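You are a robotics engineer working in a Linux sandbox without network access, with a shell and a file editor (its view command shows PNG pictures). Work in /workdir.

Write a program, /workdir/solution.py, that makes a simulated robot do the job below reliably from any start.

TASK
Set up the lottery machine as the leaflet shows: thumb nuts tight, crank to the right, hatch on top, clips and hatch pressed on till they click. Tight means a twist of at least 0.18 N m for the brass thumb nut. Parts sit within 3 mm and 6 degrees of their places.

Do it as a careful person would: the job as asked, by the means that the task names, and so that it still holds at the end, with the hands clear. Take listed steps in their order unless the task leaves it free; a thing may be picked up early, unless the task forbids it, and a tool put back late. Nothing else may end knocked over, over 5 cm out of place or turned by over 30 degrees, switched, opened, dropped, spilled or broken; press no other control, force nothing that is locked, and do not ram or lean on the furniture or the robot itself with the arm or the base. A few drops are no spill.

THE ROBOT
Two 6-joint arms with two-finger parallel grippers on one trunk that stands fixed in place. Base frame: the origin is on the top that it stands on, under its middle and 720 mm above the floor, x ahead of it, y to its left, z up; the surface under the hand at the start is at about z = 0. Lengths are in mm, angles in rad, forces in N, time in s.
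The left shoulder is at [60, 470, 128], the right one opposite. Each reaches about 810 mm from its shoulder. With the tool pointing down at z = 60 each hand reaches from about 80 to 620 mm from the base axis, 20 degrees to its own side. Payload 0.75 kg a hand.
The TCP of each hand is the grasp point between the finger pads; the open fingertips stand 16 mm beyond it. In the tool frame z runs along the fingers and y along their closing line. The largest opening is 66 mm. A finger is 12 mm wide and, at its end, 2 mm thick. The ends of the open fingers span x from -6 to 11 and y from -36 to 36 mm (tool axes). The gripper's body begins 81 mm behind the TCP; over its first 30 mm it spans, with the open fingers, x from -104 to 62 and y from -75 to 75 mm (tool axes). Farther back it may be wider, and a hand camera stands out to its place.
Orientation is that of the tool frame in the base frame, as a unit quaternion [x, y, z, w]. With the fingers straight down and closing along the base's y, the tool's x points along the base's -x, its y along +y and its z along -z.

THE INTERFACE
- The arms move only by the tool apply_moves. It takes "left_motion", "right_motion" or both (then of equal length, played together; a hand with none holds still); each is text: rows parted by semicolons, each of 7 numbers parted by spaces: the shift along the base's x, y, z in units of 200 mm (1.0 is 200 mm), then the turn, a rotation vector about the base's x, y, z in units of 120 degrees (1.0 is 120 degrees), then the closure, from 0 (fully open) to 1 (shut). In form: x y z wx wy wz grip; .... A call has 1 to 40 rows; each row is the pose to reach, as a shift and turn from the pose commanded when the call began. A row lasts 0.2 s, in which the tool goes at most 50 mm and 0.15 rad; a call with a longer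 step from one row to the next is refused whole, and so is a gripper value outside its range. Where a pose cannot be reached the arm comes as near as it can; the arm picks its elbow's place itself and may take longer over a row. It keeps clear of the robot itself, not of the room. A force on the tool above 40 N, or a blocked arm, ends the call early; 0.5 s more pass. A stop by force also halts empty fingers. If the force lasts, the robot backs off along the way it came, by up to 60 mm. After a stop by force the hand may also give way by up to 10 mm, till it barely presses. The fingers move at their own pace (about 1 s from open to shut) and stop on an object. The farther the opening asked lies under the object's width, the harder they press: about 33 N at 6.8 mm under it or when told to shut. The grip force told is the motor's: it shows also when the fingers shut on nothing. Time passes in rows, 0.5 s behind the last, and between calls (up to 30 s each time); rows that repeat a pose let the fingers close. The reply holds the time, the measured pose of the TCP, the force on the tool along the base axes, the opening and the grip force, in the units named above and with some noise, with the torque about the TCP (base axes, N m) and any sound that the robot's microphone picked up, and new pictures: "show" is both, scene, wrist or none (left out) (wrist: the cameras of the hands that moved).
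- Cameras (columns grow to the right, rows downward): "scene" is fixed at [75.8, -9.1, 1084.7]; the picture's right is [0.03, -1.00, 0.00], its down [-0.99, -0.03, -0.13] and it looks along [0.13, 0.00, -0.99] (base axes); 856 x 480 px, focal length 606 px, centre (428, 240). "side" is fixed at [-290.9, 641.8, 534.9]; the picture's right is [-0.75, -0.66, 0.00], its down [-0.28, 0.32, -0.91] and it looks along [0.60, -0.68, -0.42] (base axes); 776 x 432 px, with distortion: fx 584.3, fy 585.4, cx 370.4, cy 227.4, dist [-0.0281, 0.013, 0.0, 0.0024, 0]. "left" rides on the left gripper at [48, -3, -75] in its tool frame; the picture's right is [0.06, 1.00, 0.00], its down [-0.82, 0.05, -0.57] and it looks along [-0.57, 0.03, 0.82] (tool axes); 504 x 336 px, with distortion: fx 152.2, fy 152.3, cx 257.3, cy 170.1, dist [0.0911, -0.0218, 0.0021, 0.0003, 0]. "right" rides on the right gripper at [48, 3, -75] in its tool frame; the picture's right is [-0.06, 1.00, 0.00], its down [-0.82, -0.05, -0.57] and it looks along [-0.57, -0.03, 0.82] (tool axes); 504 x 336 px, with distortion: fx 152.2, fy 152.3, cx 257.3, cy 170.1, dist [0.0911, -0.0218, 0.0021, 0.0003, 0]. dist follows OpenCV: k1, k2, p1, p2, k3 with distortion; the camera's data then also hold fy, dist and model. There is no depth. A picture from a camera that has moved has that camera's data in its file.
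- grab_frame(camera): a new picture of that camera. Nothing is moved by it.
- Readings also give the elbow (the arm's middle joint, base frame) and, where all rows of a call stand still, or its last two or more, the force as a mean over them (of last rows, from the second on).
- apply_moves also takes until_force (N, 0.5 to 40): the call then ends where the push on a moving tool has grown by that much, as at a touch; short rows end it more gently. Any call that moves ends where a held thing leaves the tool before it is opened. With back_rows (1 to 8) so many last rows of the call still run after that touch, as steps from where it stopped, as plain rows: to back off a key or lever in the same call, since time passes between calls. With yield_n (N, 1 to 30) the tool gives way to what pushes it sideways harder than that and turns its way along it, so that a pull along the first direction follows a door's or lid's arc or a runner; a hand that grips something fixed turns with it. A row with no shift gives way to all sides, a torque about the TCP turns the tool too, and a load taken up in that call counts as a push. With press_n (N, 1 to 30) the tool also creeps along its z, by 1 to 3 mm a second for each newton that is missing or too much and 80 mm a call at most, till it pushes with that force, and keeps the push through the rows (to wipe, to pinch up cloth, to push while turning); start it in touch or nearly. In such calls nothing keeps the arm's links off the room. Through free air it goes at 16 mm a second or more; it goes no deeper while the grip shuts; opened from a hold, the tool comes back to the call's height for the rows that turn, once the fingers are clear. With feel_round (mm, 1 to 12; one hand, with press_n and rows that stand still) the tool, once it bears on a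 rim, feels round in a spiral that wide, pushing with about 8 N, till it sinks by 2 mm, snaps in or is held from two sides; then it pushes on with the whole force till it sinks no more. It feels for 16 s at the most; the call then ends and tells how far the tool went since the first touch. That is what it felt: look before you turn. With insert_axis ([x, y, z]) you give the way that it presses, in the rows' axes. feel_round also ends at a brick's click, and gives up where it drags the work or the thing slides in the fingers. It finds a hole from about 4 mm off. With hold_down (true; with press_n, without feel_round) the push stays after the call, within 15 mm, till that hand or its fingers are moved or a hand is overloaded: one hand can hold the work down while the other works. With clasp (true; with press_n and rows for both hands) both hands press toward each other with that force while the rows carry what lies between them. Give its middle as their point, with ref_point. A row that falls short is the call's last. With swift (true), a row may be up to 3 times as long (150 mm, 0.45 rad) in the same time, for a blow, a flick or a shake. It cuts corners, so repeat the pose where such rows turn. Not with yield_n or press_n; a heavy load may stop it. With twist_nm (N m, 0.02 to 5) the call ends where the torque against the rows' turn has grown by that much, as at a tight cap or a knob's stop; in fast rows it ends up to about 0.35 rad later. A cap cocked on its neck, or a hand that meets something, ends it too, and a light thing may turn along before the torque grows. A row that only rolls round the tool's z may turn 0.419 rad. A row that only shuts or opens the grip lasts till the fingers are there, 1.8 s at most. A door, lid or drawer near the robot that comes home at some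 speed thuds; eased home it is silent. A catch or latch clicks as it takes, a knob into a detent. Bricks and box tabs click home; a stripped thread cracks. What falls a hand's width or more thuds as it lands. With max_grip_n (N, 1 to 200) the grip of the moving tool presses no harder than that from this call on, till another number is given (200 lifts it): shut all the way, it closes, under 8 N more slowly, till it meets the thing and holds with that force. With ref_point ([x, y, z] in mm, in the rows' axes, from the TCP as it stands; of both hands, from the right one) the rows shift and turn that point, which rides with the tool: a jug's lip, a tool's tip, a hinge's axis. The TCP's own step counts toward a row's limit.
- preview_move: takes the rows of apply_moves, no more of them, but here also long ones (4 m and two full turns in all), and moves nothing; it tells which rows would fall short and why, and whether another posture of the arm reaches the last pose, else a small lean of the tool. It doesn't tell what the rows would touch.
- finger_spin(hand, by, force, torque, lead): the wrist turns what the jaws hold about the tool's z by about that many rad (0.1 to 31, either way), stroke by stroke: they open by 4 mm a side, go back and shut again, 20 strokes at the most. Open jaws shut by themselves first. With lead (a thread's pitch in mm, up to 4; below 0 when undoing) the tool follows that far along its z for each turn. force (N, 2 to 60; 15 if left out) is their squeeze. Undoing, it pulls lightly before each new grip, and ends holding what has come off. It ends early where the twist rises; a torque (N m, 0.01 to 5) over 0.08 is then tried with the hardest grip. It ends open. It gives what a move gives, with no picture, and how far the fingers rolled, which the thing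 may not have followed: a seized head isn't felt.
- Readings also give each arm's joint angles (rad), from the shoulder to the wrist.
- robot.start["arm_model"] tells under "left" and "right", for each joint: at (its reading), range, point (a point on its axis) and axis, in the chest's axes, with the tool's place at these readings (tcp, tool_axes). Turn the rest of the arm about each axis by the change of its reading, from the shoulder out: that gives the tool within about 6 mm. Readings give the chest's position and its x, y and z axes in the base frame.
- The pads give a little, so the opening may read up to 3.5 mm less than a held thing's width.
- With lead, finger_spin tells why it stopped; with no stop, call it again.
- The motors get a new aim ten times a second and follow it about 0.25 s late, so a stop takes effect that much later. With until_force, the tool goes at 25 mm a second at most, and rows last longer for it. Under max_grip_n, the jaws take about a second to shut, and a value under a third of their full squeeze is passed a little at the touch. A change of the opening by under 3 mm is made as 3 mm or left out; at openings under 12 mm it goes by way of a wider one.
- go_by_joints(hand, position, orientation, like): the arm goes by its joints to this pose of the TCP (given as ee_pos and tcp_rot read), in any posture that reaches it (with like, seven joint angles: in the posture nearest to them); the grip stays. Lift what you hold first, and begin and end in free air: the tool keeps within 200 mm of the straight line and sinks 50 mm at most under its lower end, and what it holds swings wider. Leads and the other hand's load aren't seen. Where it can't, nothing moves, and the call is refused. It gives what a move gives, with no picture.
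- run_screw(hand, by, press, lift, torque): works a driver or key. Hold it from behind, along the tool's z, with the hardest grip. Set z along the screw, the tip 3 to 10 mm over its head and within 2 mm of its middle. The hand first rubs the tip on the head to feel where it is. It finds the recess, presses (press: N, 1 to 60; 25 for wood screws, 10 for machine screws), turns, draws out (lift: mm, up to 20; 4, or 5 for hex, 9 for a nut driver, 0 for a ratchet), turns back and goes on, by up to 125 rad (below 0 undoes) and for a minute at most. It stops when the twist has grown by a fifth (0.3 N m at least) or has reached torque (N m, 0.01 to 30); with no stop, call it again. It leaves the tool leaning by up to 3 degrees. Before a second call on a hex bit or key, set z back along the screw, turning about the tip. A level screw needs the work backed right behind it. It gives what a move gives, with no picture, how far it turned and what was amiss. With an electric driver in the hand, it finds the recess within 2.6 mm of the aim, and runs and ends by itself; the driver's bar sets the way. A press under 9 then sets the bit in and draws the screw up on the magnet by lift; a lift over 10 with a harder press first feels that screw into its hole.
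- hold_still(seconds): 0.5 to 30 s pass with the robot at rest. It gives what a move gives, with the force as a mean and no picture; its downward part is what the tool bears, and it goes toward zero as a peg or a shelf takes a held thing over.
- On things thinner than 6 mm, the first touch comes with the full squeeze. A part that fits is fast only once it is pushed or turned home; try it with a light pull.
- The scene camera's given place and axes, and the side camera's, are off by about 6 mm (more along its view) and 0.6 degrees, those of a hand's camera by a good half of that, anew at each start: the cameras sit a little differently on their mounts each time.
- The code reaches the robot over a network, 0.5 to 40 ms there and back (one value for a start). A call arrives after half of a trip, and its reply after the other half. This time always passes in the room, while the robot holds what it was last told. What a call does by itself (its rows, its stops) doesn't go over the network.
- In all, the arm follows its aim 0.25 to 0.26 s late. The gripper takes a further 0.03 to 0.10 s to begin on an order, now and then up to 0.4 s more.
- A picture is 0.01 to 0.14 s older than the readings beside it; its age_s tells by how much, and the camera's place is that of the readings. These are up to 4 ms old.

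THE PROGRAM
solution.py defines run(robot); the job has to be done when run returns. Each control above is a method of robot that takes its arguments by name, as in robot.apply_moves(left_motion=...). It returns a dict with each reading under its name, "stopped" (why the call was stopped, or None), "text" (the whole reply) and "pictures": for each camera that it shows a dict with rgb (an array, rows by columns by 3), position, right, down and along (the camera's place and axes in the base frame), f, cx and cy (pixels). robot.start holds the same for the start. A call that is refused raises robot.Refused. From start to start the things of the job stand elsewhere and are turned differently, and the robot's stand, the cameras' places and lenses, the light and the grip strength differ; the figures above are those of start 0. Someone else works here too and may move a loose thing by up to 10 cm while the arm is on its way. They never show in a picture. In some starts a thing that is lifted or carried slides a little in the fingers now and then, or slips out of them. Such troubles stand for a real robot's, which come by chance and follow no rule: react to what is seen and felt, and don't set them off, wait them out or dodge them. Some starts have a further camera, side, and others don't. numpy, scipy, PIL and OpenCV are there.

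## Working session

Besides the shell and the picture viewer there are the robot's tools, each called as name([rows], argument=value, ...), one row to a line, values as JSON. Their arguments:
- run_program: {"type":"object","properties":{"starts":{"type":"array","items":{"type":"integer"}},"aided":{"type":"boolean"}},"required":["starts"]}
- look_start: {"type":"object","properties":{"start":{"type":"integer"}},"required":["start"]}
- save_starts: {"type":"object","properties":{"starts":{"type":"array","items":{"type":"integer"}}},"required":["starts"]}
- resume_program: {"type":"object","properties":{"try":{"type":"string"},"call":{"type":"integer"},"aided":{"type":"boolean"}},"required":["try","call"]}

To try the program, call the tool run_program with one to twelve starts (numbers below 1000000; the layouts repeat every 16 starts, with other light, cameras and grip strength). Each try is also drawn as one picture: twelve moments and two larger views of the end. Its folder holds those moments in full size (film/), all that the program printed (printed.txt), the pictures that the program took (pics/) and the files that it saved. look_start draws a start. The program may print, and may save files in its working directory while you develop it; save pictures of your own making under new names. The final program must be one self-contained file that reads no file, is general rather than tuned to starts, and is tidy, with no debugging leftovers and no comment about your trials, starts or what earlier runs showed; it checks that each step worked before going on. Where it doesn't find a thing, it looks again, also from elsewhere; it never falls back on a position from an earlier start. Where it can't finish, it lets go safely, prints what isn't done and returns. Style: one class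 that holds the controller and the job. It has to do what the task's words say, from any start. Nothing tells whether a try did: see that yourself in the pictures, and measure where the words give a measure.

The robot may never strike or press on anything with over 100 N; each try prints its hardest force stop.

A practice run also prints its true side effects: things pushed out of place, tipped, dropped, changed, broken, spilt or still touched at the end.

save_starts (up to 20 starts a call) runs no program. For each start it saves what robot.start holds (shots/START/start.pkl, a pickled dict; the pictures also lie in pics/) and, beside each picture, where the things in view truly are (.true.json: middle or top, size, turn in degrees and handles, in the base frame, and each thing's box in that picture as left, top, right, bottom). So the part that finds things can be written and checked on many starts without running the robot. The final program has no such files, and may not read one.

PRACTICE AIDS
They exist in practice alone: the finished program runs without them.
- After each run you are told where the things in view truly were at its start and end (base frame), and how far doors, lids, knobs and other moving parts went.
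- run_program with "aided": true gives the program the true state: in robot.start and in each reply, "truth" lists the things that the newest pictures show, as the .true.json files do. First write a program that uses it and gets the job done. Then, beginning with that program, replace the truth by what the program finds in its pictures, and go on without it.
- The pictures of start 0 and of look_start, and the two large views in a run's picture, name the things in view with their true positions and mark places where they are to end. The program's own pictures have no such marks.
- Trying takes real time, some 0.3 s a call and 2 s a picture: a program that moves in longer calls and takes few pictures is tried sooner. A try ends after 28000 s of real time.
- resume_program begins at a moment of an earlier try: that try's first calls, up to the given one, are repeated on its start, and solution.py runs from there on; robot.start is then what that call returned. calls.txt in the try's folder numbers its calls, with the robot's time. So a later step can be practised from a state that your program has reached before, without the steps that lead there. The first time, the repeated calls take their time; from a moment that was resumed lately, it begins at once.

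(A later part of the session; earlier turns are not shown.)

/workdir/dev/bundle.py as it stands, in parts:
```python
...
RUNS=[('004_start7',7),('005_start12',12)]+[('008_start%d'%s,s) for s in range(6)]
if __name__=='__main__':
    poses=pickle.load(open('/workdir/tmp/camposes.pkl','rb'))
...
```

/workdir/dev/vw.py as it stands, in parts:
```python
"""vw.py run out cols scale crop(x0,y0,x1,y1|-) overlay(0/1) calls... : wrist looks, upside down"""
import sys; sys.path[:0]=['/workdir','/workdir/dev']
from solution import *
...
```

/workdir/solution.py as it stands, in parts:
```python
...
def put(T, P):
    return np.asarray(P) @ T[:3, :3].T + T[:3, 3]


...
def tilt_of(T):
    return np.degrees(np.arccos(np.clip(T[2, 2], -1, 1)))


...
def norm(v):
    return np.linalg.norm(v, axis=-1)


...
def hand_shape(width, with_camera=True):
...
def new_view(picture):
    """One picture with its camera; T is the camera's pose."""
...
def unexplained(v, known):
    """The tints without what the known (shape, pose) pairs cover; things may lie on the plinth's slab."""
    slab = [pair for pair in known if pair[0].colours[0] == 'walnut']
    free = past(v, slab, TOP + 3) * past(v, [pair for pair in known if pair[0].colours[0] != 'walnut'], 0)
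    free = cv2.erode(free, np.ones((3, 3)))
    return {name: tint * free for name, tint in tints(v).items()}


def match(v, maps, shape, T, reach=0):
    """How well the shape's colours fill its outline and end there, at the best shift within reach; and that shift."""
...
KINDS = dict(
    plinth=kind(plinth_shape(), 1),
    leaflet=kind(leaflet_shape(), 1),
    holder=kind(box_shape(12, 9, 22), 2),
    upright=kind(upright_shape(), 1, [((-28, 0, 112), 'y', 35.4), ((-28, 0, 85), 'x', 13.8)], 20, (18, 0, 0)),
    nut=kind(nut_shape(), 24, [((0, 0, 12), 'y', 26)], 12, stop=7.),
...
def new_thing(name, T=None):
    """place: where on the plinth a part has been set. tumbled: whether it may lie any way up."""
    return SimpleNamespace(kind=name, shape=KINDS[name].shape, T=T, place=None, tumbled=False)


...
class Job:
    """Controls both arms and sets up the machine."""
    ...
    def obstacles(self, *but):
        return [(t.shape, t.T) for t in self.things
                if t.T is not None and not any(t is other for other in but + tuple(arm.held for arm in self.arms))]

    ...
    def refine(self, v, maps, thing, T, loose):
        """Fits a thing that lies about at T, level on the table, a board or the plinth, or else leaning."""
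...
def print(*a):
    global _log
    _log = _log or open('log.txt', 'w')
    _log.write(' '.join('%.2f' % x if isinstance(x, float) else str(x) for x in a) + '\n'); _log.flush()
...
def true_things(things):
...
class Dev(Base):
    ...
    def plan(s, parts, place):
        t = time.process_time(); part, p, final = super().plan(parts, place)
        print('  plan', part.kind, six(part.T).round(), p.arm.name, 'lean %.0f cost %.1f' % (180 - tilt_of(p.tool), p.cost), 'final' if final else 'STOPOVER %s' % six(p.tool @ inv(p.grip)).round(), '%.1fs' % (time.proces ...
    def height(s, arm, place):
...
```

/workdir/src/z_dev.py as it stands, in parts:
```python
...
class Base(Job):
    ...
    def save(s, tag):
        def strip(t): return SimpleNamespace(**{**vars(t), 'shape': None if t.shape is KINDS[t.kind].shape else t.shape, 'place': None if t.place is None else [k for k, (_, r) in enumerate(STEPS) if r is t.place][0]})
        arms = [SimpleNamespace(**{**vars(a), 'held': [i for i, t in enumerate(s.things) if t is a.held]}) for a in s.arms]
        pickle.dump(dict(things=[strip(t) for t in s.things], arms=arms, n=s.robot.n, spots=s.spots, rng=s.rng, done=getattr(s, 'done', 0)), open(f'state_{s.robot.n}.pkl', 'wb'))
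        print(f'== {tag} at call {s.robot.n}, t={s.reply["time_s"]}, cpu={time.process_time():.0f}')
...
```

```bash
cd /workdir; dev/lg 031_start69 'plan clip' 'hatch done' | head -90
```

```text
 plan clip [242. 162. 8. 0. -0. 91.] left lean 20 cost 1.0 final 0.7s
 spot 441 clip q 0.57 by [-1.4 1.5 -0.3 -0. 0. -0.6]
 see 446 clip* score 0.58 n 110 change [-0. -0.9 -0.1 0.1 -0.8 -0.1]
 see 449 clip* score 0.58 n 110 change [-0.1 -0.1 -0. -0. 1. 0.1]
 see 449 plinth score 0.63 n 287 change [ 1. -0.5 0.1 -0.2 -0.2 -0.1]
 see 454 clip* score 0.58 n 110 change [-0.1 -0. -0. -0. -0.1 0.1]
 see 454 plinth score 0.63 n 283 change [-0.1 0.1 0.2 -0.2 -0.2 0.1]
 down 457 [-0.3 0. -0.1] F [ 2.5 -4.4 0.9] w 44.2
 down 458 [-0.3 -0.1 -0.2] F [0. 0.7 0.3] w 44.2
 call 462 ['heard: snap']
 pressed True steps 4
 down 463 [-0.3 0.1 -1.3] F [ 3.4 -5.7 0. ] w 44.2
 see 466 plinth score 0.72 n 304 change [-0.6 -0.1 0.2 -0.2 -0. -0.1]
 see 466 clip score 0.65 n 134 change [-0. -0.1 -0.7 -0. 1.6 0.5]
 SITS clip [-0.3 0.2 -2. 0.1 -1.7 0.5] 
== clip done at call 466, t=1022.1, cpu=81
 call 468 ['every row is in reach: ']
 plan clip [ 230. -393. 0. -0. 0. 43.] right lean 10 cost 1.1 final 0.6s
 spot 471 clip q 0.56 by [-0.3 3.8 7.8 0. 0. -0. ]
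 see 477 clip* score 0.76 n 93 change [-0.1 -0.1 0.1 -0. 0.9 -0. ]
 see 479 clip* score 0.52 n 92 change [ 0.1 -0.1 0. 0. -3. -0.3]
 see 479 plinth score 0.71 n 27 change [ 0.8 0.1 0. 0. -0. 0.1]
clip: the machine is not where it was
 RECOVER clip 479
 see 484 clip* score 0.74 n 92 change [ 0. -0.1 2.1 0.1 1.9 -0. ]
 see 486 clip* score 0.68 n 92 change [-0.1 0.1 0.3 0. -0. 0.1]
 recovered 496 
 plan clip [ 327. -324. 8. -0. -0. 60.] right lean 30 cost 1.4 final 0.7s
 spot 499 clip q 0.54 by [-0.8 -0.1 0.1 -3.9 1.9 -0.1]
 see 505 clip* score 0.55 n 111 change [-0.6 0.2 -0.2 -0. -0.7 0.1]
 see 508 clip* score 0.49 n 117 change [-0.8 0. 0. 0.1 7.5 -0.2]
 see 508 plinth score 0.58 n 264 change [ 0.5 0.2 0.1 0.1 -0.1 0.7]
 see 511 clip* score 0.53 n 117 change [ 0.1 -0. -0. -0. 0.2 0.1]
 see 511 plinth score 0.57 n 184 change [ 0.2 0. 0.8 -0.1 -0.1 -0.8]
 down 516 [-0.5 0.1 0.9] F [ 0.5 0. -2.1] w 44.2
 down 517 [-1. 0.4 0.4] F [ 1.8 0.5 -0.3] w 44.2
 call 521 ['heard: snap']
 pressed True steps 4
 down 522 [-0.4 0. -1. ] F [ 2. 2.9 -1.4] w 44.2
 see 525 plinth score 0.62 n 237 change [-1. 0.1 0.8 0. -0. 0. ]
 see 525 clip score 0.52 n 135 change [ 0.3 -0.2 -0.6 -0.2 3.3 -0.5]
 SITS clip [-0.7 0.2 -1.6 0.4 -3.5 -0.3] 
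== clip done at call 525, t=1139.2, cpu=90
 see 528 plinth score 0.78 n 192 change [ 0.2 -0.1 -0.3 0.1 -0.1 0.2]
 see 528 drum score 0.70 n 209 change [-0.5 0.3 0.1 -6.2 0.2 0. ]
 drum tilt -7.6 
drum: the drum cannot be gripped as planned
 RECOVER drum 528
 recovered 532 
 see 535 plinth score 0.71 n 149 change [ 0.4 0.1 -0.6 -0.1 -0. 0. ]
 see 535 drum score 0.73 n 216 change [-0.7 -0.1 0.1 -0.2 0.1 0.1]
 drum tilt -7.8 
 see 537 plinth score 0.78 n 175 change [-0.2 0.4 -0.6 0. -0.1 0.1]
 see 537 drum score 0.67 n 193 change [-0.4 0.2 0.2 0.1 0.1 -0. ]
 drum tilt -7.7 
 see 547 plinth score 0.76 n 194 change [ 0.5 -0.4 -0.5 -0. -0. -0.1]
 see 547 drum score 0.67 n 191 change [-1. 0.1 0.2 -3.9 -0. 0. ]
 drum tilt -5.1 
 see 549 plinth score 0.84 n 174 change [-0.1 -0. -0.4 -0. -0.1 0.2]
 see 549 drum score 0.70 n 177 change [-0.8 0.4 0.4 -0.2 0. -0. ]
 drum tilt -5.3 
 see 559 plinth score 0.79 n 182 change [-0.1 0.3 -0.4 0.1 -0.1 -0.1]
 see 559 drum score 0.66 n 180 change [-0.4 0.1 0.4 -0. 0. 0.1]
 drum tilt -1.3 
== drum done at call 559, t=1231.9, cpu=102
 call 561 ['every row is in reach: ']
 plan hatch [225. 239. -0. -0. -0. -0.] left lean 30 cost 2.2 final 0.3s
 spot 564 hatch q 0.51 by [-4.6 0.1 8. 0. 0. -0. ]
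 see 569 hatch* score 0.72 n 43 change [-0.2 -0.4 0.9 0.1 0.8 0.1]
 see 571 hatch* score 0.68 n 42 change [ 0.1 -0.1 -0.3 0. -0.8 0. ]
 see 571 plinth score 0.81 n 151 change [-0.5 0.9 -0.4 -0.1 -0.1 0.4]
 see 571 drum score 0.68 n 107 change [-0.3 -0. -0. 0.3 0. 0.1]
 drum tilt -1.0 
 see 576 hatch* score 0.68 n 42 change [-0. 0. 0. 0. -0.1 0. ]
 see 576 plinth score 0.81 n 142 change [-0.1 -0.3 -0.4 -0.1 -0.1 -0.1]
 see 576 drum score 0.67 n 113 change [-0.3 0.1 -0. -0.1 0. 0.1]
 drum tilt -1.0 
 down 580 [-0.7 -1. 1.8] F [ 3.4 -4.3 1.6] w 15.3
 down 581 [0.4 0.4 0. ] F [-0.9 0.4 0.4] w 15.3
 call 587 ['heard: snap']
 pressed True steps 6
 down 588 [-2.3 -2.9 -2.5] F [-1.3 -0.5 -2.9] w 15.4
 see 591 plinth score 0.78 n 173 change [-0.1 0.3 -0.5 -0.1 -0. 0.1]
 see 591 drum score 0.66 n 134 change [-0.6 -0.2 0.1 0.5 0. 0.2]
 drum tilt -0.5 
 see 591 hatch score 0.68 n 82 change [-3.2 -1.4 0.2 -1.6 1.9 -0. ]
 SITS hatch [ 0.6 0.2 -2.4 1.3 -0.7 -0.5] 
== hatch done at call 591, t=1284.0, cpu=105
```

```bash
cd /workdir; dev/lg 031_start70 'plan clip .* final' 'RECOVER clip' | head -22; dev/lg 031_start79 'lean 40 cost 2.8' 'RECOVER clip' | head -24;  dev/lg 031_start74 'lean 40 cost 3.1' 'RECOVER clip' | head -24
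```

```text
 plan clip [ 273. -386. 12. 0. -0. 140.] right lean 10 cost 1.2 final 0.5s
 spot 526 clip q 0.61 by [ 0.1 0.3 -5. -2.9 0.8 0.3]
 see 531 clip* score 0.52 n 95 change [ 0.3 -0.3 -0.9 0.2 -6.9 -0.3]
 see 534 clip* score 0.55 n 88 change [-0.8 -0.3 1.1 0.1 3.2 -0. ]
 see 534 plinth score 0.63 n 105 change [-0.5 0.5 -0. 0. -0. 0. ]
 see 539 clip* score 0.50 n 78 change [-3.5 0.1 4.5 -0. -2.7 0. ]
 see 539 plinth score 0.47 n 38 change [0.1 0.4 0. 0. 0. 0.1]
 see 544 clip* score 0.62 n 84 change [-1.2 0. 1.9 -0.1 2.2 0.2]
 see 544 plinth score 0.71 n 49 change [-0. -0.1 0. 0. 0. 0. ]
 see 546 clip* score 0.51 n 87 change [-2. 0. 3.2 -0.1 -2.9 0.2]
 see 546 plinth score 0.46 n 38 change [-0.2 0.2 0.1 0. 0. -0. ]
 see 551 clip* score 0.55 n 83 change [ 0.8 -0.1 -0.6 0.2 -0.1 -0.2]
 see 551 plinth score 0.77 n 51 change [ 0.4 -0.4 -0.2 0. -0. -0.4]
 down 553 [ 0.7 0.1 -0. ] F [-1.3 -2.3 -2.9] w 44.2
 down 554 [ 1. 0.2 -2.3] F [1. 1.8 0.8] w 44.2
 pressed False steps 10
 down 565 [ 1.9 1.7 -8.2] F [-0.6 -0.8 -4.8] w 44.2
 see 568 plinth score 0.68 n 149 change [-0.5 -0.1 -0. 0. 0. 0.2]
 see 568 clip score 0.58 n 69 change [-1.1 -0.5 9.5 1.8 -7.1 -1. ]
 SITS NOT clip [ 1. 1.1 1.3 2.5 -6.3 -0.9] 
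clip: the clip does not sit in its place
 RECOVER clip 568
 plan clip [ 285. -410. 14. 0. -0. 20.] right lean 40 cost 2.8 final 0.6s
 spot 899 clip q 0.45 by [-2.4 -0.7 -6.6 -0. 0.1 -1.5]
 see 905 clip* score 0.62 n 86 change [-1.3 0.1 2.6 0.1 -2.5 -0.2]
 see 907 clip* score 0.58 n 82 change [-0.5 -0. 1.1 -0.1 4.9 0.1]
 see 907 plinth score 0.73 n 175 change [1.4 0.4 0.1 0. 0. 0.4]
 see 912 clip* score 0.53 n 83 change [ 0.3 0. -3.4 -0. 7.5 -0. ]
 see 912 plinth score 0.72 n 131 change [ 0.2 -0.3 0.2 0. -0.1 0.1]
 see 916 clip* score 0.57 n 46 change [-0. 0. 0.4 -0. -0. 0. ]
 see 916 plinth score 0.78 n 85 change [ 0.2 0.1 0.1 -0. -0. 0.2]
 down 917 [ 1.1 -0.4 -0.1] F [-2.4 -0.8 -1.7] w 43.9
 down 918 [-0.5 0.2 -0.8] F [0.4 0.5 3.6] w 43.9
 pressed False steps 10
 down 929 [ 3. -1.1 -2. ] F [-2.8 -1.5 -3.1] w 44.1
 see 932 plinth score 0.71 n 160 change [-0.3 0. 0.2 0. -0. -0.1]
 see 932 clip score 0.56 n 100 change [-0.6 0.3 -0. 0.3 4.8 -0.2]
 SITS NOT clip [ 2.4 -0.8 -2.1 0. 4.3 0. ] 
clip: the clip does not sit in its place
 RECOVER clip 932
 plan clip [358. 376. 10. 0. -0. -20.] left lean 40 cost 3.1 final 0.6s
 spot 553 clip q 0.44 by [-1.5 0.6 -2.7 -0.1 0. 0.2]
 see 559 clip* score 0.68 n 57 change [ 0.6 0. -1.4 0.1 0.6 -0.2]
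 see 561 clip* score 0.38 n 87 change [-0.5 -0.1 0.6 -0.3 2.7 0.5]
 see 561 plinth score 0.65 n 137 change [-0.2 -0.7 0.6 0.1 0.2 -0.1]
 see 566 clip* score 0.43 n 90 change [-0.4 0.2 0.9 0.1 -0.1 -0.2]
 see 566 plinth score 0.67 n 155 change [ 0.3 -0.1 0.9 0.1 0.2 0. ]
 see 571 clip* score 0.40 n 92 change [ 0.6 0.1 -1. -0.1 -1.4 -0. ]
 see 571 plinth score 0.65 n 164 change [-0. -0.1 0.9 0.1 0.2 -0.1]
 down 574 [ 1.1 -0.7 0.6] F [ 3.3 -2.2 -0.3] w 44.0
 down 575 [ 0.4 -1.3 0.7] F [ 0.5 -1.2 1.1] w 44.0
 pressed False steps 10
 down 586 [ 1.8 -0.4 -3.7] F [-4.9 4.1 -3. ] w 44.0
 see 589 plinth score 0.60 n 181 change [-0.5 -0.2 0.6 0. 0. -0.1]
 see 589 clip score 0.44 n 115 change [-1.2 0.8 1.4 -0.2 3.4 -0.1]
 SITS clip [ 0.6 0.4 -2.3 -0.1 2.8 -0.6] 
clip: the clip does not sit in its place
 RECOVER clip 589
```

```bash
cd /workdir/tmp; python3 ../dev/vw.py 031_start68 m.png 3 2 130,70,390,300 1 592 612 031_start69:454 031_start69:479 031_start70:551 031_start70:568 031_start79:916 031_start79:932 031_start74:571
```

```text
(no output)
```

View /workdir/tmp/m.png

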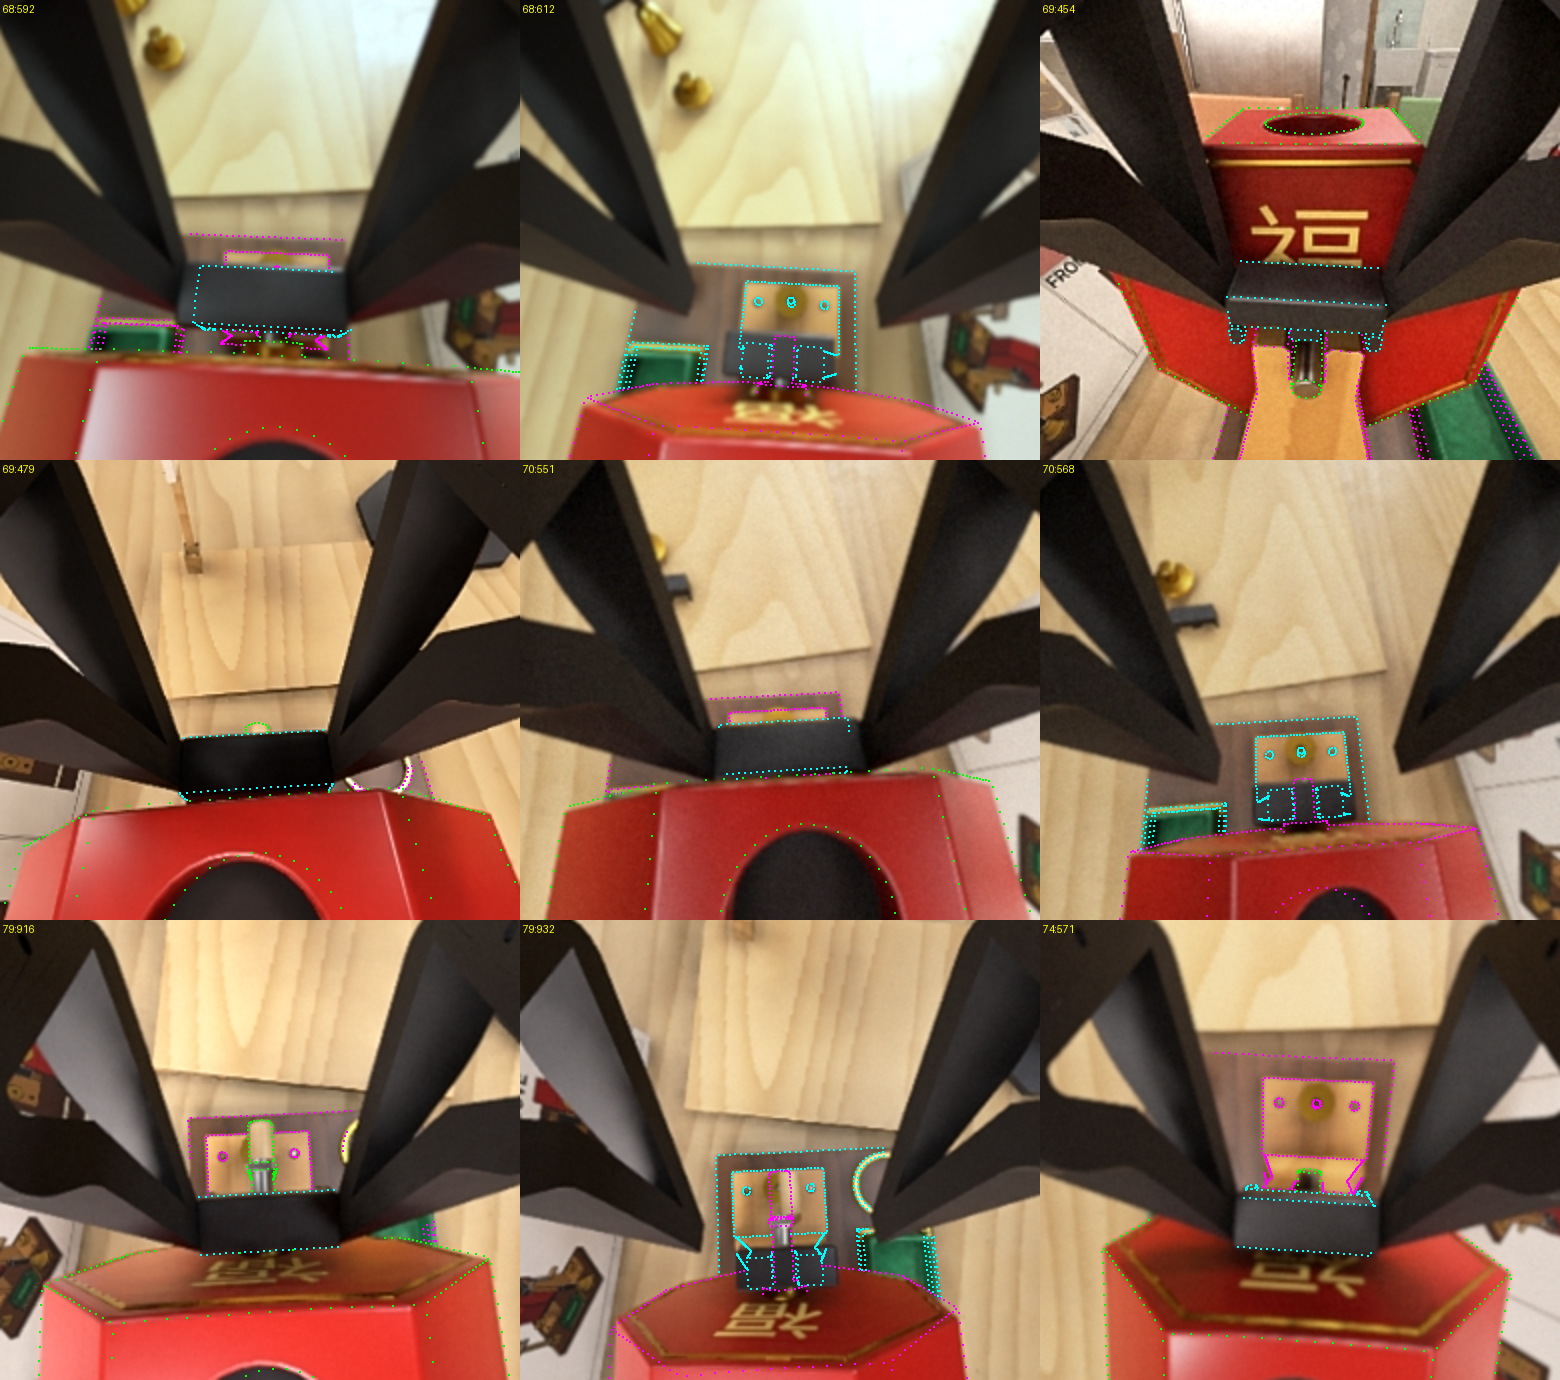

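```bash
cd /workdir/runs; for r in 031_start*; do echo "--- $r"; grep -E 'spot [0-9]+ clip' $r/log.txt | head -4 | sed -E 's/  +/ /g' | cut -c1-110; done; ls 031_start68/pics | head -20; grep -E 'SITS.* clip' 031_start74/log.txt 031_start79/log.txt 031_start70/log.txt| cut -c1-400
```

```text
--- 031_start65
 spot 3 clip q 0.57 [ 130. -299. -0. -0. 0. 34.]
 spot 3 clip q 0.40 [ 112. -380. -0. -6. 12. 44.]
 spot 500 clip q 0.36 by [-0.8 -1.2 -0.2 0. -0. 2.3]
 spot 525 clip q 0.54 by [ 2.1 -0.6 0.5 0.1 -0.2 -0. ]
--- 031_start66
 spot 3 clip q 0.37 [ 141. -404. -0. 0. -0. 46.]
 spot 3 clip q 0.63 [242. 188. 0. -0. -0. 90.]
 spot 460 clip q 0.53 by [-1.6 2.1 7.6 0. 0. 0.7]
 spot 493 clip q 0.60 by [59.1 28.1 8.8 3.5 -9.8 44.3]
--- 031_start67
 spot 3 clip q 0.52 [ 184. -395. 0. 0. 0. 87.]
 spot 3 clip q 0.59 [216. 180. 8. 0. -0. 91.]
 spot 578 clip q 0.58 by [-2.9 -0.9 -0.7 0. -0. -0.5]
 spot 610 clip q 0.54 by [-2.1 3.9 8. -0. -0. 2.7]
--- 031_start68
 spot 3 clip q 0.64 [ 20. 635. 8. 3. -12. 22.]
 spot 3 clip q 0.62 [237. 196. 8. 1. -11. 90.]
 spot 84 clip q 0.55 by [131.7 -65.5 -7.7 -11.7 6.5 75.8]
 spot 570 clip q 0.40 by [ 2.8 1.9 -0.3 -7.4 6.1 -0.7]
--- 031_start69
 spot 3 clip q 0.59 [ 230. -393. 0. -0. 0. 43.]
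 spot 3 clip q 0.57 [242. 162. 8. 0. -0. 91.]
 spot 441 clip q 0.57 by [-1.4 1.5 -0.3 -0. 0. -0.6]
 spot 471 clip q 0.56 by [-0.3 3.8 7.8 0. 0. -0. ]
--- 031_start70
 spot 3 clip q 0.59 [ 220. -482. 0. 0. -0. 79.]
 spot 3 clip q 0.41 [ 35. 656. 0. -6. -16. 114.]
 spot 506 clip q 0.42 by [ 2.5 -1.5 8.1 -0. 0. 0.1]
 spot 526 clip q 0.61 by [ 0.1 0.3 -5. -2.9 0.8 0.3]
--- 031_start71
 spot 3 clip q 0.54 [ 62. 621. 0. -2. -8. 3.]
 spot 3 clip q 0.59 [ 119. -223. 8. -0. 0. 107.]
 spot 506 clip q 0.00 by [0. 0. 0. 0. 0. 0.]
 spot 513 clip q 0.00 by [0. 0. 0. 0. 0. 0.]
--- 031_start72
 spot 3 clip q 0.58 [ 202. -387. 0. -0. 0. 91.]
 spot 3 clip q 0.62 [231. 192. 8. 0. -11. 89.]
 spot 468 clip q 0.55 by [ 0.8 1.4 -0.3 -12.6 6.4 0.5]
 spot 471 clip q 0.52 by [ 0.2 0.6 -0.2 5.3 0.8 -0.4]
--- 031_start74
 spot 3 clip q 0.59 [238. 236. 8. 0. -0. 90.]
 spot 3 clip q 0.53 [ 191. -328. 8. -0. -0. 90.]
 spot 437 clip q 0.48 by [ 1.1 1. -0.3 -0. -0. -0.5]
 spot 466 clip q 0.47 by [-0.4 0.4 -1.7 0.2 0.1 0.5]
--- 031_start77
 spot 3 clip q 0.60 [ 47. -645. 8. -19. -2. 166.]
 spot 3 clip q 0.57 [ 203. -384. 8. -0. 0. 90.]
 spot 87 clip q 0.00 by [0. 0. 0. 0. 0. 0.]
 spot 330 clip q 0.00 by [0. 0. 0. 0. 0. 0.]
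--- 031_start78
 spot 3 clip q 0.54 [ 192. -388. 0. -0. 0. 90.]
 spot 3 clip q 0.59 [237. 175. 0. 6. -4. 91.]
 spot 555 clip q 0.49 by [-0.9 -1.3 5.6 -1.7 -0. -0. ]
 spot 584 clip q 0.40 by [-1.2 3. 8.7 -6.3 -1.4 0.3]
--- 031_start79
 spot 3 clip q 0.56 [ 225. -486. 8. -0. -0. 98.]
 spot 3 clip q 0.44 [ 86. 367. -0. 0. -0. 90.]
 spot 774 clip q 0.54 by [-1.3 -0.2 -0.6 -0. 0. -2.1]
 spot 797 clip q 0.54 by [ 0.4 -0.4 -0.9 7. 2.1 0.7]
000_left.json
000_left.png
000_right.json
000_right.png
000_scene.json
000_scene.png
000_side.json
000_side.png
004_scene.json
004_scene.png
007_left.json
007_left.png
009_left.json
009_left.png
012_left.json
012_left.png
015_left.json
015_left.png
018_left.json
018_left.png
031_start74/log.txt:  SITS clip [ 0.6  0.4 -2.3 -0.1  2.8 -0.6] [('upright', [342.0, 71.0, 85.0], 87.0, 0), ('upright', [334.0, -64.0, 85.0], -93.0, 0), ('ry drum', [337.0, -17.0, 134.0], -93.0, 4), ('le clip', [340.0, 45.0, 151.0], 85.0, 0), ('le clip', [200.0, -335.0, 18.0], -90.0, 0), ('m hatch', [240.0, 300.0, 22.0], -90.0, 0)]
031_start74/log.txt:  SITS NOT clip [  5.2   1.8   0.2   1.8  -5.8 -12.4] [('upright', [342.0, 71.0, 85.0], 87.0, 0), ('upright', [334.0, -64.0, 85.0], -93.0, 0), ('ry drum', [337.0, -17.0, 134.0], -93.0, 11), ('le clip', [340.0, 43.0, 150.0], 87.0, 0), ('le clip', [65.0, 229.0, 10.0], -80.0, 180), ('m hatch', [240.0, 300.0, 22.0], -90.0, 0)]
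031_start79/log.txt:  SITS NOT clip [-1.6  0.2 -3.2  0.  -1.7 -0.4] [('upright', [305.0, -99.0, 85.0], 98.0, 0), ('upright', [325.0, -233.0, 85.0], -82.0, 0), ('ry drum', [318.0, -186.0, 134.0], -81.0, 3), ('le clip', [309.0, -127.0, 150.0], 98.0, 0), ('le clip', [274.0, -407.0, 18.0], 0.0, 0), ('m hatch', [240.0, 150.0, 22.0], -90.0, 0)]
031_start79/log.txt:  SITS NOT clip [ 2.4 -0.8 -2.1  0.   4.3  0. ] [('upright', [305.0, -99.0, 85.0], 98.0, 0), ('upright', [325.0, -233.0, 85.0], -82.0, 0), ('ry drum', [318.0, -187.0, 134.0], -82.0, 10), ('le clip', [309.0, -127.0, 150.0], 98.0, 0), ('le clip', [321.0, -209.0, 150.0], -82.0, 0), ('m hatch', [240.0, 150.0, 22.0], -90.0, 0)]
031_start70/log.txt:  SITS NOT clip [ 1.   1.1  1.3  2.5 -6.3 -0.9] [('upright', [329.0, -99.0, 85.0], 84.0, 0), ('upright', [316.0, -233.0, 85.0], -96.0, 0), ('ry drum', [321.0, -188.0, 134.0], -96.0, 7), ('le clip', [245.0, 80.0, 18.0], -90.0, 0), ('le clip', [326.0, -127.0, 151.0], 83.0, 0), ('m hatch', [227.0, 130.0, 22.0], 91.0, 0)]
031_start70/log.txt:  SITS NOT clip [-3.1 -1.9 18.2  0.5  1.3  0.1] [('upright', [329.0, -99.0, 85.0], 84.0, 0), ('upright', [316.0, -233.0, 85.0], -96.0, 0), ('ry drum', [321.0, -188.0, 134.0], -96.0, 11), ('le clip', [328.0, -129.0, 169.0], -96.0, 0), ('le clip', [326.0, -127.0, 150.0], 83.0, 0), ('m hatch', [227.0, 130.0, 22.0], 91.0, 0)]
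```

```bash
cd /workdir/tmp; python3 -c "
from PIL import Image
ims=[Image.open(f'../runs/031_start{n}/pics/004_scene.png') for n in (68,77,70,71)]
M=Image.new('RGB',(1712,960))
for k,im in enumerate(ims): M.paste(im,(k%2*856,k//2*480))
M.save('m.png')"
```

```text
(no output)
```

View /workdir/tmp/m.png

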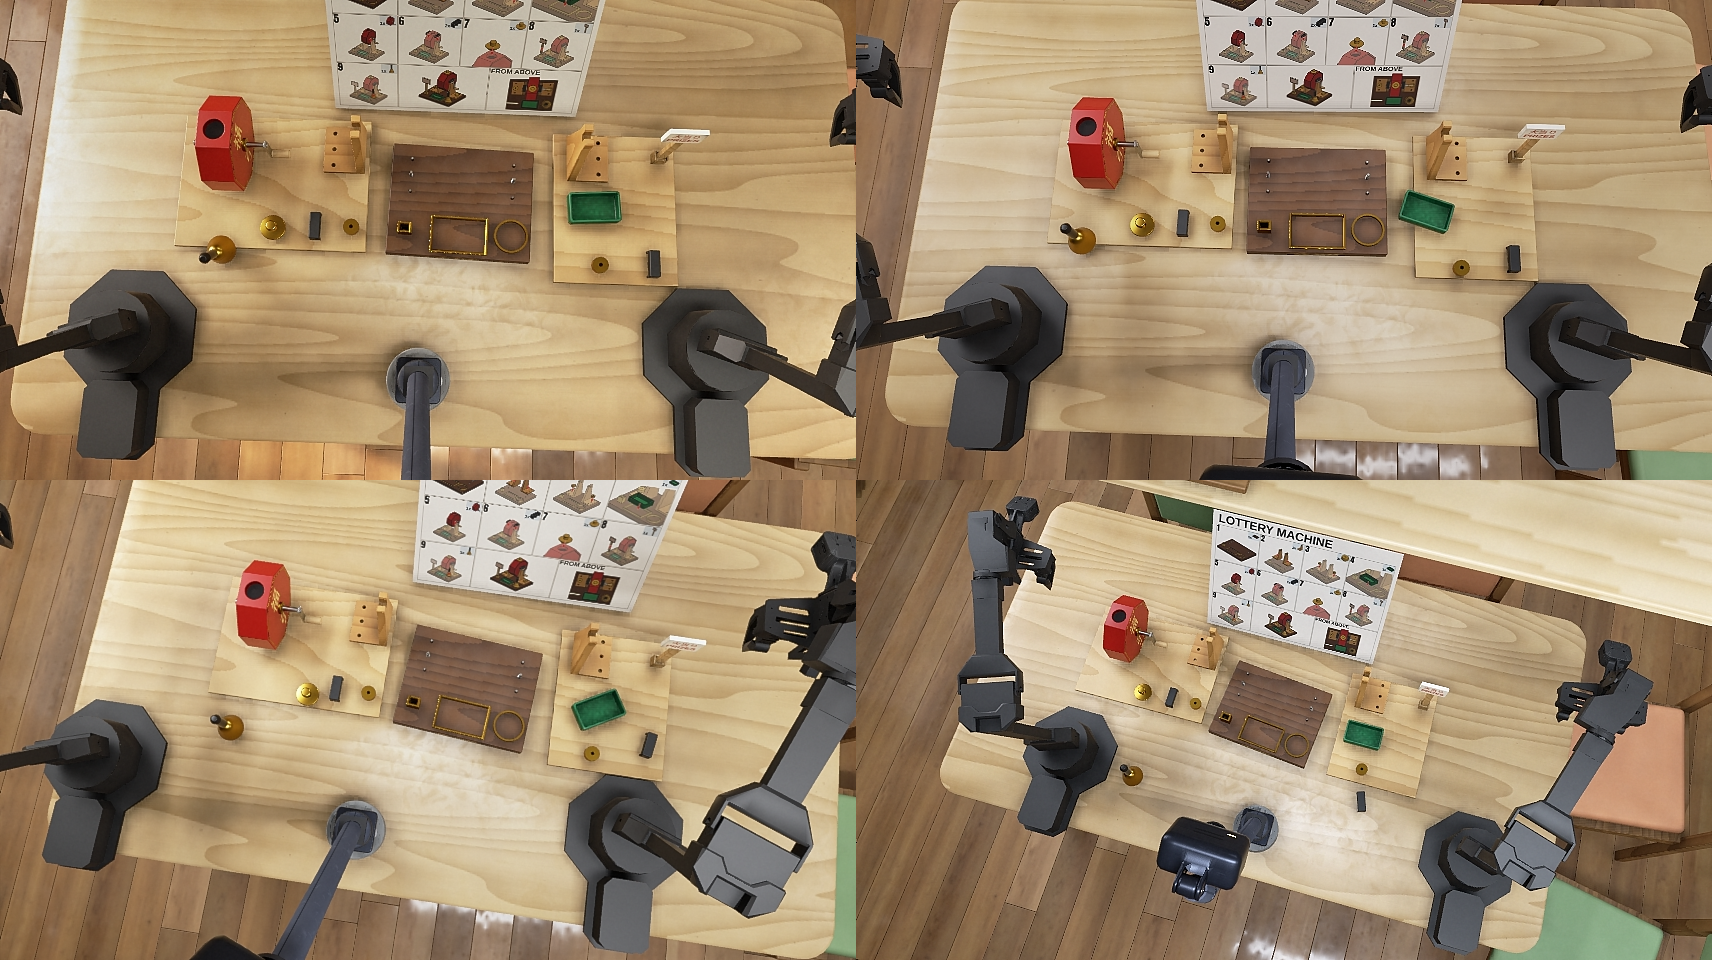

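```bash
cd /workdir; cat > dev/g1.py <<'E'
"""all wrist spot looks of runs: error of pose against truth"""
import sys,re,glob; sys.path[:0]=['/workdir','/workdir/dev']
from solution import *
from builtins import print
import fake
def cases(pattern):
    for d in sorted(glob.glob(f'/workdir/runs/{pattern}')):
        for line in open(d+'/log.txt'):
            m=re.match(r'\s+spot (\d+) (\w+) q ([\d.]+)',line)
            if m and os.path.exists(f'{d}/v_{int(m[1]):04d}.pkl'):
                yield d,int(m[1]),m[2],float(m[3])
def load(d,n):
    p=pickle.load(open(f'{d}/v_{n:04d}.pkl','rb')); v=new_view(p['picture']); v.T=p['T']; v.tool=p['tool']; v.width=p['width']; v.n=n
    v.robot=[(hand_shape(round(p['width']),False),p['tool'])]
    v.load=[(KINDS[p['held'][0]].shape,p['tool']@p['held'][1])] if p['held'] else []
    s=Job.__new__(Job); s.rng=np.random.default_rng(1); s.arms=[]
    s.things=[new_thing(k,T) for k,T in p['things']]; s.plinth=s.things[0]; s.drum=[t for t in s.things if t.kind=='drum'][0]
    return s,v,p
if __name__=='__main__':
  for d,n,kind,q in cases('031_*'):
    if kind not in sys.argv[1:]: continue
    s,v,p=load(d,n)
    mine=[t for t in s.things if t.kind==kind and t.T is not None]
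    part=min(mine,key=lambda t:norm(put(t.T,t.shape.centroid)-put(v.tool,(0,0,55))))
    if norm(put(part.T,part.shape.centroid)-put(v.tool,(0,0,55)))>130: continue
    tr=[t for t in true_things(p['truth']) if t.kind==kind]
    if not tr: continue
    t=min(tr,key=lambda t:norm((t.T-part.T)[:3,3]))
    if t.tilt or norm((t.T-part.T)[:3,3])>30: continue
    f=s.refine(v,unexplained(v,s.obstacles(part)),part,part.T,5)
    e=put(f.T,part.shape.centroid)-put(t.T,part.shape.centroid)
    print(d[-2:],n,kind,'floor %.0f'%t.T[2,3],'err',e.round(1),'tilt %.0f'%tilt_of(f.T),'score %.2f cover %.2f n %.0f'%(f.score,f.cover,f.count),'lean %.0f'%(180-tilt_of(v.tool)),'BAD'*int(abs(e[2])>3.5))
E
cat dev/fake.py | head -40; cd tmp; time python3 ../dev/g1.py clip hatch nut
```

```text
"""kinematic stand-in for the robot: checks that code runs, no physics, blank pictures"""
import pickle, json, numpy as np, sys
sys.path.insert(0,'/workdir')
from scipy.spatial.transform import Rotation
class Fake:
    class Refused(Exception): pass
    def __init__(s, st):
        s.start=pickle.load(open(f'/workdir/shots/{st}/start.pkl','rb'))
        s.start['truth']=json.load(open(f'/workdir/shots/{st}/pics/000_scene.true.json'))['things']
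        s.r=dict(s.start); s.r.pop('arm_model'); s.r['text']=''; s.rows=0; s.calls=0
    def apply_moves(s, **kw):
        s.calls+=1
        for h in ('left','right'):
            if h+'_motion' in kw:
                R=np.array([[float(x) for x in r.split()] for r in kw[h+'_motion'].split(';')]); assert len(R)<=40; s.rows+=len(R)
                P=np.vstack([np.zeros(3),R[:,:3]*200]); Q=Rotation.from_rotvec(np.vstack([np.zeros(3),R[:,3:6]*np.radians(120)]))
                assert np.linalg.norm(np.diff(P,axis=0),axis=1).max()<=50 and (Q[1:]*Q[:-1].inv()).magnitude().max()<=.15
                s.r[h+'_ee_pos']=np.array(s.r[h+'_ee_pos'])+P[-1]; s.r[h+'_tcp_rot']=(Q[-1]*Rotation.from_quat(s.r[h+'_tcp_rot'])).as_quat()
                s.r[h+'_grip_width']=66*(1-R[-1,6])
        return dict(s.r)
    def grab_frame(s, **kw): return dict(s.r)
    def preview_move(s, **kw): return dict(text='')
65 93 nut floor 8 err [ 3.7  7.  -0. ] tilt 0 score 0.67 cover 0.84 n 72 lean 0 
65 235 nut floor 8 err [ 2.6  7.  -0. ] tilt 0 score 0.66 cover 0.85 n 72 lean 0 
65 237 nut floor 8 err [ 2.7  6.7 -0.2] tilt 0 score 0.65 cover 0.86 n 70 lean 0 
65 500 clip floor 0 err [ 2.6  6.3 -0.2] tilt 0 score 0.59 cover 0.51 n 101 lean 30 
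65 525 clip floor 8 err [ 4.6  6.9 -0.2] tilt 0 score 0.68 cover 0.75 n 129 lean 20 
65 528 clip floor 8 err [3.3 5.4 0.4] tilt 0 score 0.68 cover 0.80 n 132 lean 20 
65 566 clip floor 140 err [3.1 5.2 0.2] tilt 5 score 0.57 cover 0.00 n 70 lean 0 
65 572 clip floor 8 err [ 2.2  8.4 -0.1] tilt 0 score 0.71 cover 0.40 n 136 lean 30 
65 618 hatch floor 8 err [ 4.4  7.3 -0.2] tilt 0 score 0.57 cover 0.93 n 84 lean 30 
66 102 nut floor 8 err [-4.6 10.2 -0.1] tilt 0 score 0.70 cover 0.83 n 71 lean 0 
66 262 nut floor 8 err [-0.5  9.1 -0.1] tilt 0 score 0.70 cover 0.84 n 71 lean 0 
66 460 clip floor 8 err [-4.9 10.  -0.4] tilt 0 score 0.66 cover 0.73 n 133 lean 20 
66 501 clip floor 8 err [ 0.9  9.2 -0.5] tilt 0 score 0.58 cover 0.75 n 138 lean 30 
66 546 hatch floor 8 err [-6.3 10.5 -4. ] tilt 3 score 0.66 cover 0.94 n 87 lean 30 BAD
66 548 hatch floor 8 err [-5.8  9.9 -0.1] tilt 0 score 0.59 cover 0.94 n 102 lean 33 
66 550 hatch floor 8 err [-5.8  9.6 -0.2] tilt 0 score 0.60 cover 0.92 n 90 lean 30 
67 95 nut floor 8 err [-19.3  -7.4  -0.2] tilt 0 score 0.71 cover 0.82 n 70 lean 0 
67 296 nut floor 8 err [-17.   -5.7   0.1] tilt 0 score 0.70 cover 0.85 n 71 lean 0 
67 578 clip floor 8 err [-19.3  -7.5  -0.6] tilt 0 score 0.72 cover 0.77 n 130 lean 20 
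67 610 clip floor 8 err [-17.6  -5.9   0. ] tilt 0 score 0.67 cover 0.75 n 135 lean 30 
67 612 clip floor 8 err [-17.8  -5.8  -0.1] tilt 0 score 0.68 cover 0.78 n 136 lean 30 
67 660 hatch floor 8 err [-21.3  -6.7  -6.1] tilt 6 score 0.68 cover 0.87 n 82 lean 30 BAD
68 124 nut floor 8 err [-7.4 17.4 -0.1] tilt 0 score 0.60 cover 0.82 n 71 lean 0 
68 320 nut floor 8 err [-14.4  18.6   0. ] tilt 0 score 0.72 cover 0.85 n 71 lean 1 
68 570 clip floor 8 err [-6.6 16.7 -0.1] tilt 0 score 0.50 cover 0.79 n 111 lean 29 
68 572 clip floor 8 err [-7.4 16.6 -8.1] tilt 0 score 0.56 cover 0.90 n 64 lean 20 BAD
69 105 nut floor 8 err [ -3.9 -15.9   0. ] tilt 0 score 0.74 cover 0.85 n 71 lean 0 
69 239 nut floor 8 err [  4.7 -17.    0. ] tilt 0 score 0.74 cover 0.85 n 71 lean 0 
69 441 clip floor 8 err [ -4.7 -16.3  -0.3] tilt 0 score 0.70 cover 0.80 n 130 lean 20 
69 471 clip floor 8 err [  6.6 -15.6  -0.2] tilt 0 score 0.70 cover 0.87 n 101 lean 10 
69 499 clip floor 8 err [  4.6 -14.4  -0.1] tilt 0 score 0.61 cover 0.79 n 135 lean 30 
69 564 hatch floor 8 err [ -6.2 -16.6  -0. ] tilt 0 score 0.63 cover 0.93 n 95 lean 30 
70 140 nut floor 8 err [-5.1 12.5 -0. ] tilt 0 score 0.58 cover 0.87 n 71 lean 0 
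70 278 nut floor 8 err [-3.2 12.  -0.1] tilt 0 score 0.66 cover 0.84 n 71 lean 1 
70 506 clip floor 8 err [-3.1 12.1  0.1] tilt 0 score 0.53 cover 0.73 n 114 lean 40 
70 526 clip floor 8 err [-2.6 12.9 -0.4] tilt 3 score 0.76 cover 0.85 n 69 lean 10 
70 574 clip floor 141 err [-5.1 13.3  0.7] tilt 6 score 0.77 cover 0.73 n 60 lean 0 
70 574 clip floor 141 err [-5.1 13.3  0.7] tilt 6 score 0.77 cover 0.73 n 60 lean 0 
70 590 clip floor 8 err [-5.4 12.3  0.2] tilt 4 score 0.83 cover 0.76 n 76 lean 40 
70 646 clip floor 159 err [-6.2 12.4  2.2] tilt 4 score 0.63 cover 0.86 n 41 lean 0 
70 682 clip floor 159 err [-6.8 12.8  2.4] tilt 1 score 0.59 cover 0.84 n 50 lean 0 
70 716 clip floor 159 err [-6.7 12.4  2.3] tilt 1 score 0.64 cover 0.85 n 48 lean 0 
70 749 clip floor 159 err [-6.3 12.3  2.1] tilt 2 score 0.64 cover 0.86 n 40 lean 0 
70 783 clip floor 159 err [-6.7 12.7  1.6] tilt 1 score 0.56 cover 0.84 n 49 lean 1 
70 813 clip floor 159 err [-6.5 12.4  2.5] tilt 1 score 0.60 cover 0.86 n 49 lean 0 
70 843 clip floor 159 err [-6.6 12.2  2.3] tilt 1 score 0.53 cover 0.86 n 48 lean 0 
70 873 clip floor 159 err [-7.2 12.9  1.9] tilt 1 score 0.53 cover 0.84 n 51 lean 0 
71 107 nut floor 8 err [ -1.4 -11.1  -0.1] tilt 0 score 0.70 cover 0.84 n 72 lean 0 
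71 289 nut floor 8 err [ -0.8 -10.9  -0. ] tilt 0 score 0.75 cover 0.85 n 72 lean 0 
71 527 clip floor 8 err [ -1.5 -11.   -0.1] tilt 0 score 0.57 cover 0.85 n 101 lean 10 
71 559 clip floor 8 err [ -1.1 -11.6  -0.2] tilt 0 score 0.66 cover 0.84 n 107 lean 40 
71 589 clip floor 0 err [ -0.9 -10.9  -0.1] tilt 0 score 0.71 cover 0.89 n 100 lean 11 
71 617 clip floor 8 err [ -1.6 -10.6  -0.2] tilt 0 score 0.72 cover 0.77 n 136 lean 30 
71 671 hatch floor 8 err [ -1.  -11.1  -2. ] tilt 2 score 0.69 cover 0.93 n 75 lean 20 
72 131 nut floor 8 err [-1.6  0.6 -0.1] tilt 0 score 0.69 cover 0.83 n 72 lean 0 
72 262 nut floor 8 err [ 2.3 -0.5 -0.1] tilt 0 score 0.60 cover 0.84 n 73 lean 0 
72 468 clip floor 8 err [-1.7  0.2 -0.1] tilt 5 score 0.68 cover 0.81 n 119 lean 14 
72 471 clip floor 8 err [-1.5  0.8 -0.3] tilt 0 score 0.65 cover 0.79 n 124 lean 15 
72 511 clip floor 8 err [ 4.2 -0.3  0. ] tilt 0 score 0.65 cover 0.82 n 108 lean 40 
72 558 hatch floor 8 err [-2.5  0.7 -0.1] tilt 0 score 0.60 cover 0.89 n 87 lean 30 
74 111 nut floor 8 err [-6.3  7.4 -0.3] tilt 0 score 0.66 cover 0.81 n 71 lean 0 
74 259 nut floor 8 err [-6.7  6.9 -0.1] tilt 0 score 0.74 cover 0.84 n 71 lean 0 
74 437 clip floor 8 err [-6.1  7.5 -0.2] tilt 0 score 0.60 cover 0.80 n 100 lean 10 
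74 466 clip floor 8 err [-6.6  7.3 -0.3] tilt 0 score 0.59 cover 0.78 n 100 lean 10 
74 497 clip floor 8 err [-6.5  6.7 -0.3] tilt 0 score 0.59 cover 0.78 n 100 lean 10 
74 526 clip floor 8 err [-7.1  6.1  0.3] tilt 7 score 0.72 cover 0.80 n 100 lean 10 
74 553 clip floor 8 err [-5.7  6.6 -0.4] tilt 0 score 0.55 cover 0.78 n 107 lean 40 
74 607 clip floor 8 err [-6.4  7.1 -0.5] tilt 5 score 0.68 cover 0.86 n 105 lean 0 
74 630 clip floor 8 err [-8.3  6.  -2. ] tilt 3 score 0.58 cover 0.72 n 135 lean 30 
74 898 clip floor 140 err [-8.7  8.9  4.1] tilt 11 score 0.38 cover -0.00 n 140 lean 1 BAD
74 898 clip floor 140 err [-8.7  8.9  4.1] tilt 11 score 0.38 cover -0.00 n 140 lean 1 BAD
74 900 clip floor 140 err [-9.2 10.2  4.5] tilt 10 score 0.43 cover -0.00 n 132 lean 0 BAD
74 900 clip floor 140 err [-9.2 10.2  4.5] tilt 10 score 0.43 cover -0.00 n 132 lean 0 BAD
74 925 clip floor 140 err [-7.7  6.   0. ] tilt 6 score 0.54 cover 0.00 n 124 lean 24 
77 90 nut floor 8 err [-2.2 -0.2 -0. ] tilt 0 score 0.78 cover 0.84 n 71 lean 0 
77 211 nut floor 8 err [ 1.7  0.7 -0.1] tilt 0 score 0.72 cover 0.84 n 71 lean 0 
77 427 clip floor 8 err [ 2.   1.1 -0.1] tilt 0 score 0.82 cover 0.87 n 64 lean 20 
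77 453 clip floor 8 err [-2.3 -0.2 -0.2] tilt 0 score 0.76 cover 0.78 n 130 lean 19 
77 497 clip floor 140 err [-1.2  0.9 -0.8] tilt 6 score 0.59 cover -0.00 n 84 lean 0 
77 534 clip floor 140 err [-1.3  0.9 -0.6] tilt 6 score 0.58 cover -0.00 n 80 lean 1 
78 104 nut floor 8 err [-9.  -4.7 -0.3] tilt 0 score 0.68 cover 0.83 n 71 lean 0 
78 273 nut floor 8 err [-8.5 -4.3  0.3] tilt 0 score 0.69 cover 0.91 n 51 lean 20 
78 275 nut floor 8 err [-8.5 -4.4  0.2] tilt 0 score 0.73 cover 0.91 n 51 lean 20 
78 299 nut floor 8 err [-8.5 -5.1 -0.2] tilt 0 score 0.68 cover 0.83 n 71 lean 0 
78 555 clip floor 8 err [-8.5 -4.6 -2.3] tilt 2 score 0.61 cover 0.73 n 137 lean 30 
78 584 clip floor 8 err [-8.6 -3.   0.9] tilt 0 score 0.64 cover 0.53 n 135 lean 36 
78 586 clip floor 8 err [-8.6 -3.8  1.3] tilt 3 score 0.73 cover 0.57 n 137 lean 30 
78 593 clip floor 8 err [-8.6 -4.   1.6] tilt 3 score 0.70 cover 0.50 n 137 lean 37 
78 634 clip floor 8 err [-8.5 -4.4 -0.3] tilt 0 score 0.79 cover 0.88 n 64 lean 20 
78 691 hatch floor 8 err [-7.5 -4.8 -0.4] tilt 0 score 0.59 cover 0.91 n 119 lean 50 
78 693 hatch floor 8 err [-7.2 -4.7 -0.5] tilt 0 score 0.56 cover 0.91 n 119 lean 50 
79 84 nut floor 8 err [ 6.  -4.1  0.2] tilt 0 score 0.64 cover 0.90 n 71 lean 0 
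79 86 nut floor 8 err [ 6.2 -4.6  0.2] tilt 0 score 0.73 cover 0.85 n 71 lean 0 
79 89 nut floor 8 err [ 5.6 -4.6  0.3] tilt 0 score 0.72 cover 0.92 n 71 lean 0 
79 202 nut floor 8 err [ 6.3 -4.   0.2] tilt 0 score 0.67 cover 0.85 n 70 lean 0 
79 204 nut floor 8 err [ 6.5 -4.1  0.1] tilt 0 score 0.72 cover 0.83 n 71 lean 0 
79 207 nut floor 8 err [ 6.  -4.2  0.4] tilt 0 score 0.71 cover 0.92 n 71 lean 0 
79 210 nut floor 8 err [ 6.7 -4.2  0.2] tilt 0 score 0.71 cover 0.86 n 71 lean 0 
79 305 nut floor 8 err [ 5.  -4.8  0.3] tilt 0 score 0.68 cover 0.92 n 71 lean 0 
79 387 nut floor 8 err [ 6.3 -3.3  0.3] tilt 0 score 0.61 cover 0.89 n 71 lean 0 
79 389 nut floor 8 err [ 6.4 -4.   0.2] tilt 0 score 0.73 cover 0.85 n 70 lean 0 
79 391 nut floor 8 err [ 6.8 -4.   0.3] tilt 0 score 0.72 cover 0.86 n 70 lean 0 
79 505 nut floor 8 err [ 5.3 -4.6 -0.1] tilt 0 score 0.70 cover 0.85 n 71 lean 0 
79 507 nut floor 8 err [ 5.2 -4.7 -0.2] tilt 0 score 0.67 cover 0.85 n 71 lean 0 
79 774 clip floor 8 err [ 5.4 -4.7 -0.6] tilt 0 score 0.68 cover 0.81 n 122 lean 50 
79 797 clip floor 8 err [ 6.1 -5.  -1.6] tilt 6 score 0.66 cover 0.91 n 101 lean 10 
79 837 clip floor 8 err [ 4.4 -3.8 -0.1] tilt 0 score 0.61 cover 0.53 n 137 lean 40 
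79 868 clip floor 8 err [ 5.7 -4.9 -2.5] tilt 5 score 0.83 cover 0.92 n 64 lean 10 
79 870 clip floor 8 err [ 5.6 -4.6 -0.4] tilt 0 score 0.66 cover 0.84 n 104 lean 5 
79 899 clip floor 8 err [ 5.2 -5.  -0.2] tilt 0 score 0.57 cover 0.68 n 107 lean 40 
79 938 clip floor 140 err [ 4.7 -4.3  0.8] tilt 7 score 0.68 cover 0.88 n 90 lean 0 
79 945 clip floor 140 err [ 6.  -5.9 -2.2] tilt 4 score 0.65 cover -0.01 n 15 lean 0 
79 951 clip floor 140 err [ 6.2 -5.4 -0.2] tilt 5 score 0.62 cover 0.81 n 77 lean 0 
79 980 clip floor 140 err [ 5.9 -5.5 -1.6] tilt 3 score 0.59 cover 0.79 n 77 lean 0 
79 1008 clip floor 140 err [ 6.1 -5.6 -1.1] tilt 4 score 0.60 cover 0.81 n 77 lean 0 
79 1036 clip floor 140 err [ 6.5 -5.5 -1.8] tilt 3 score 0.58 cover 0.83 n 68 lean 0 
real	0m46.269s
user	0m56.677s
sys	0m1.479s
```

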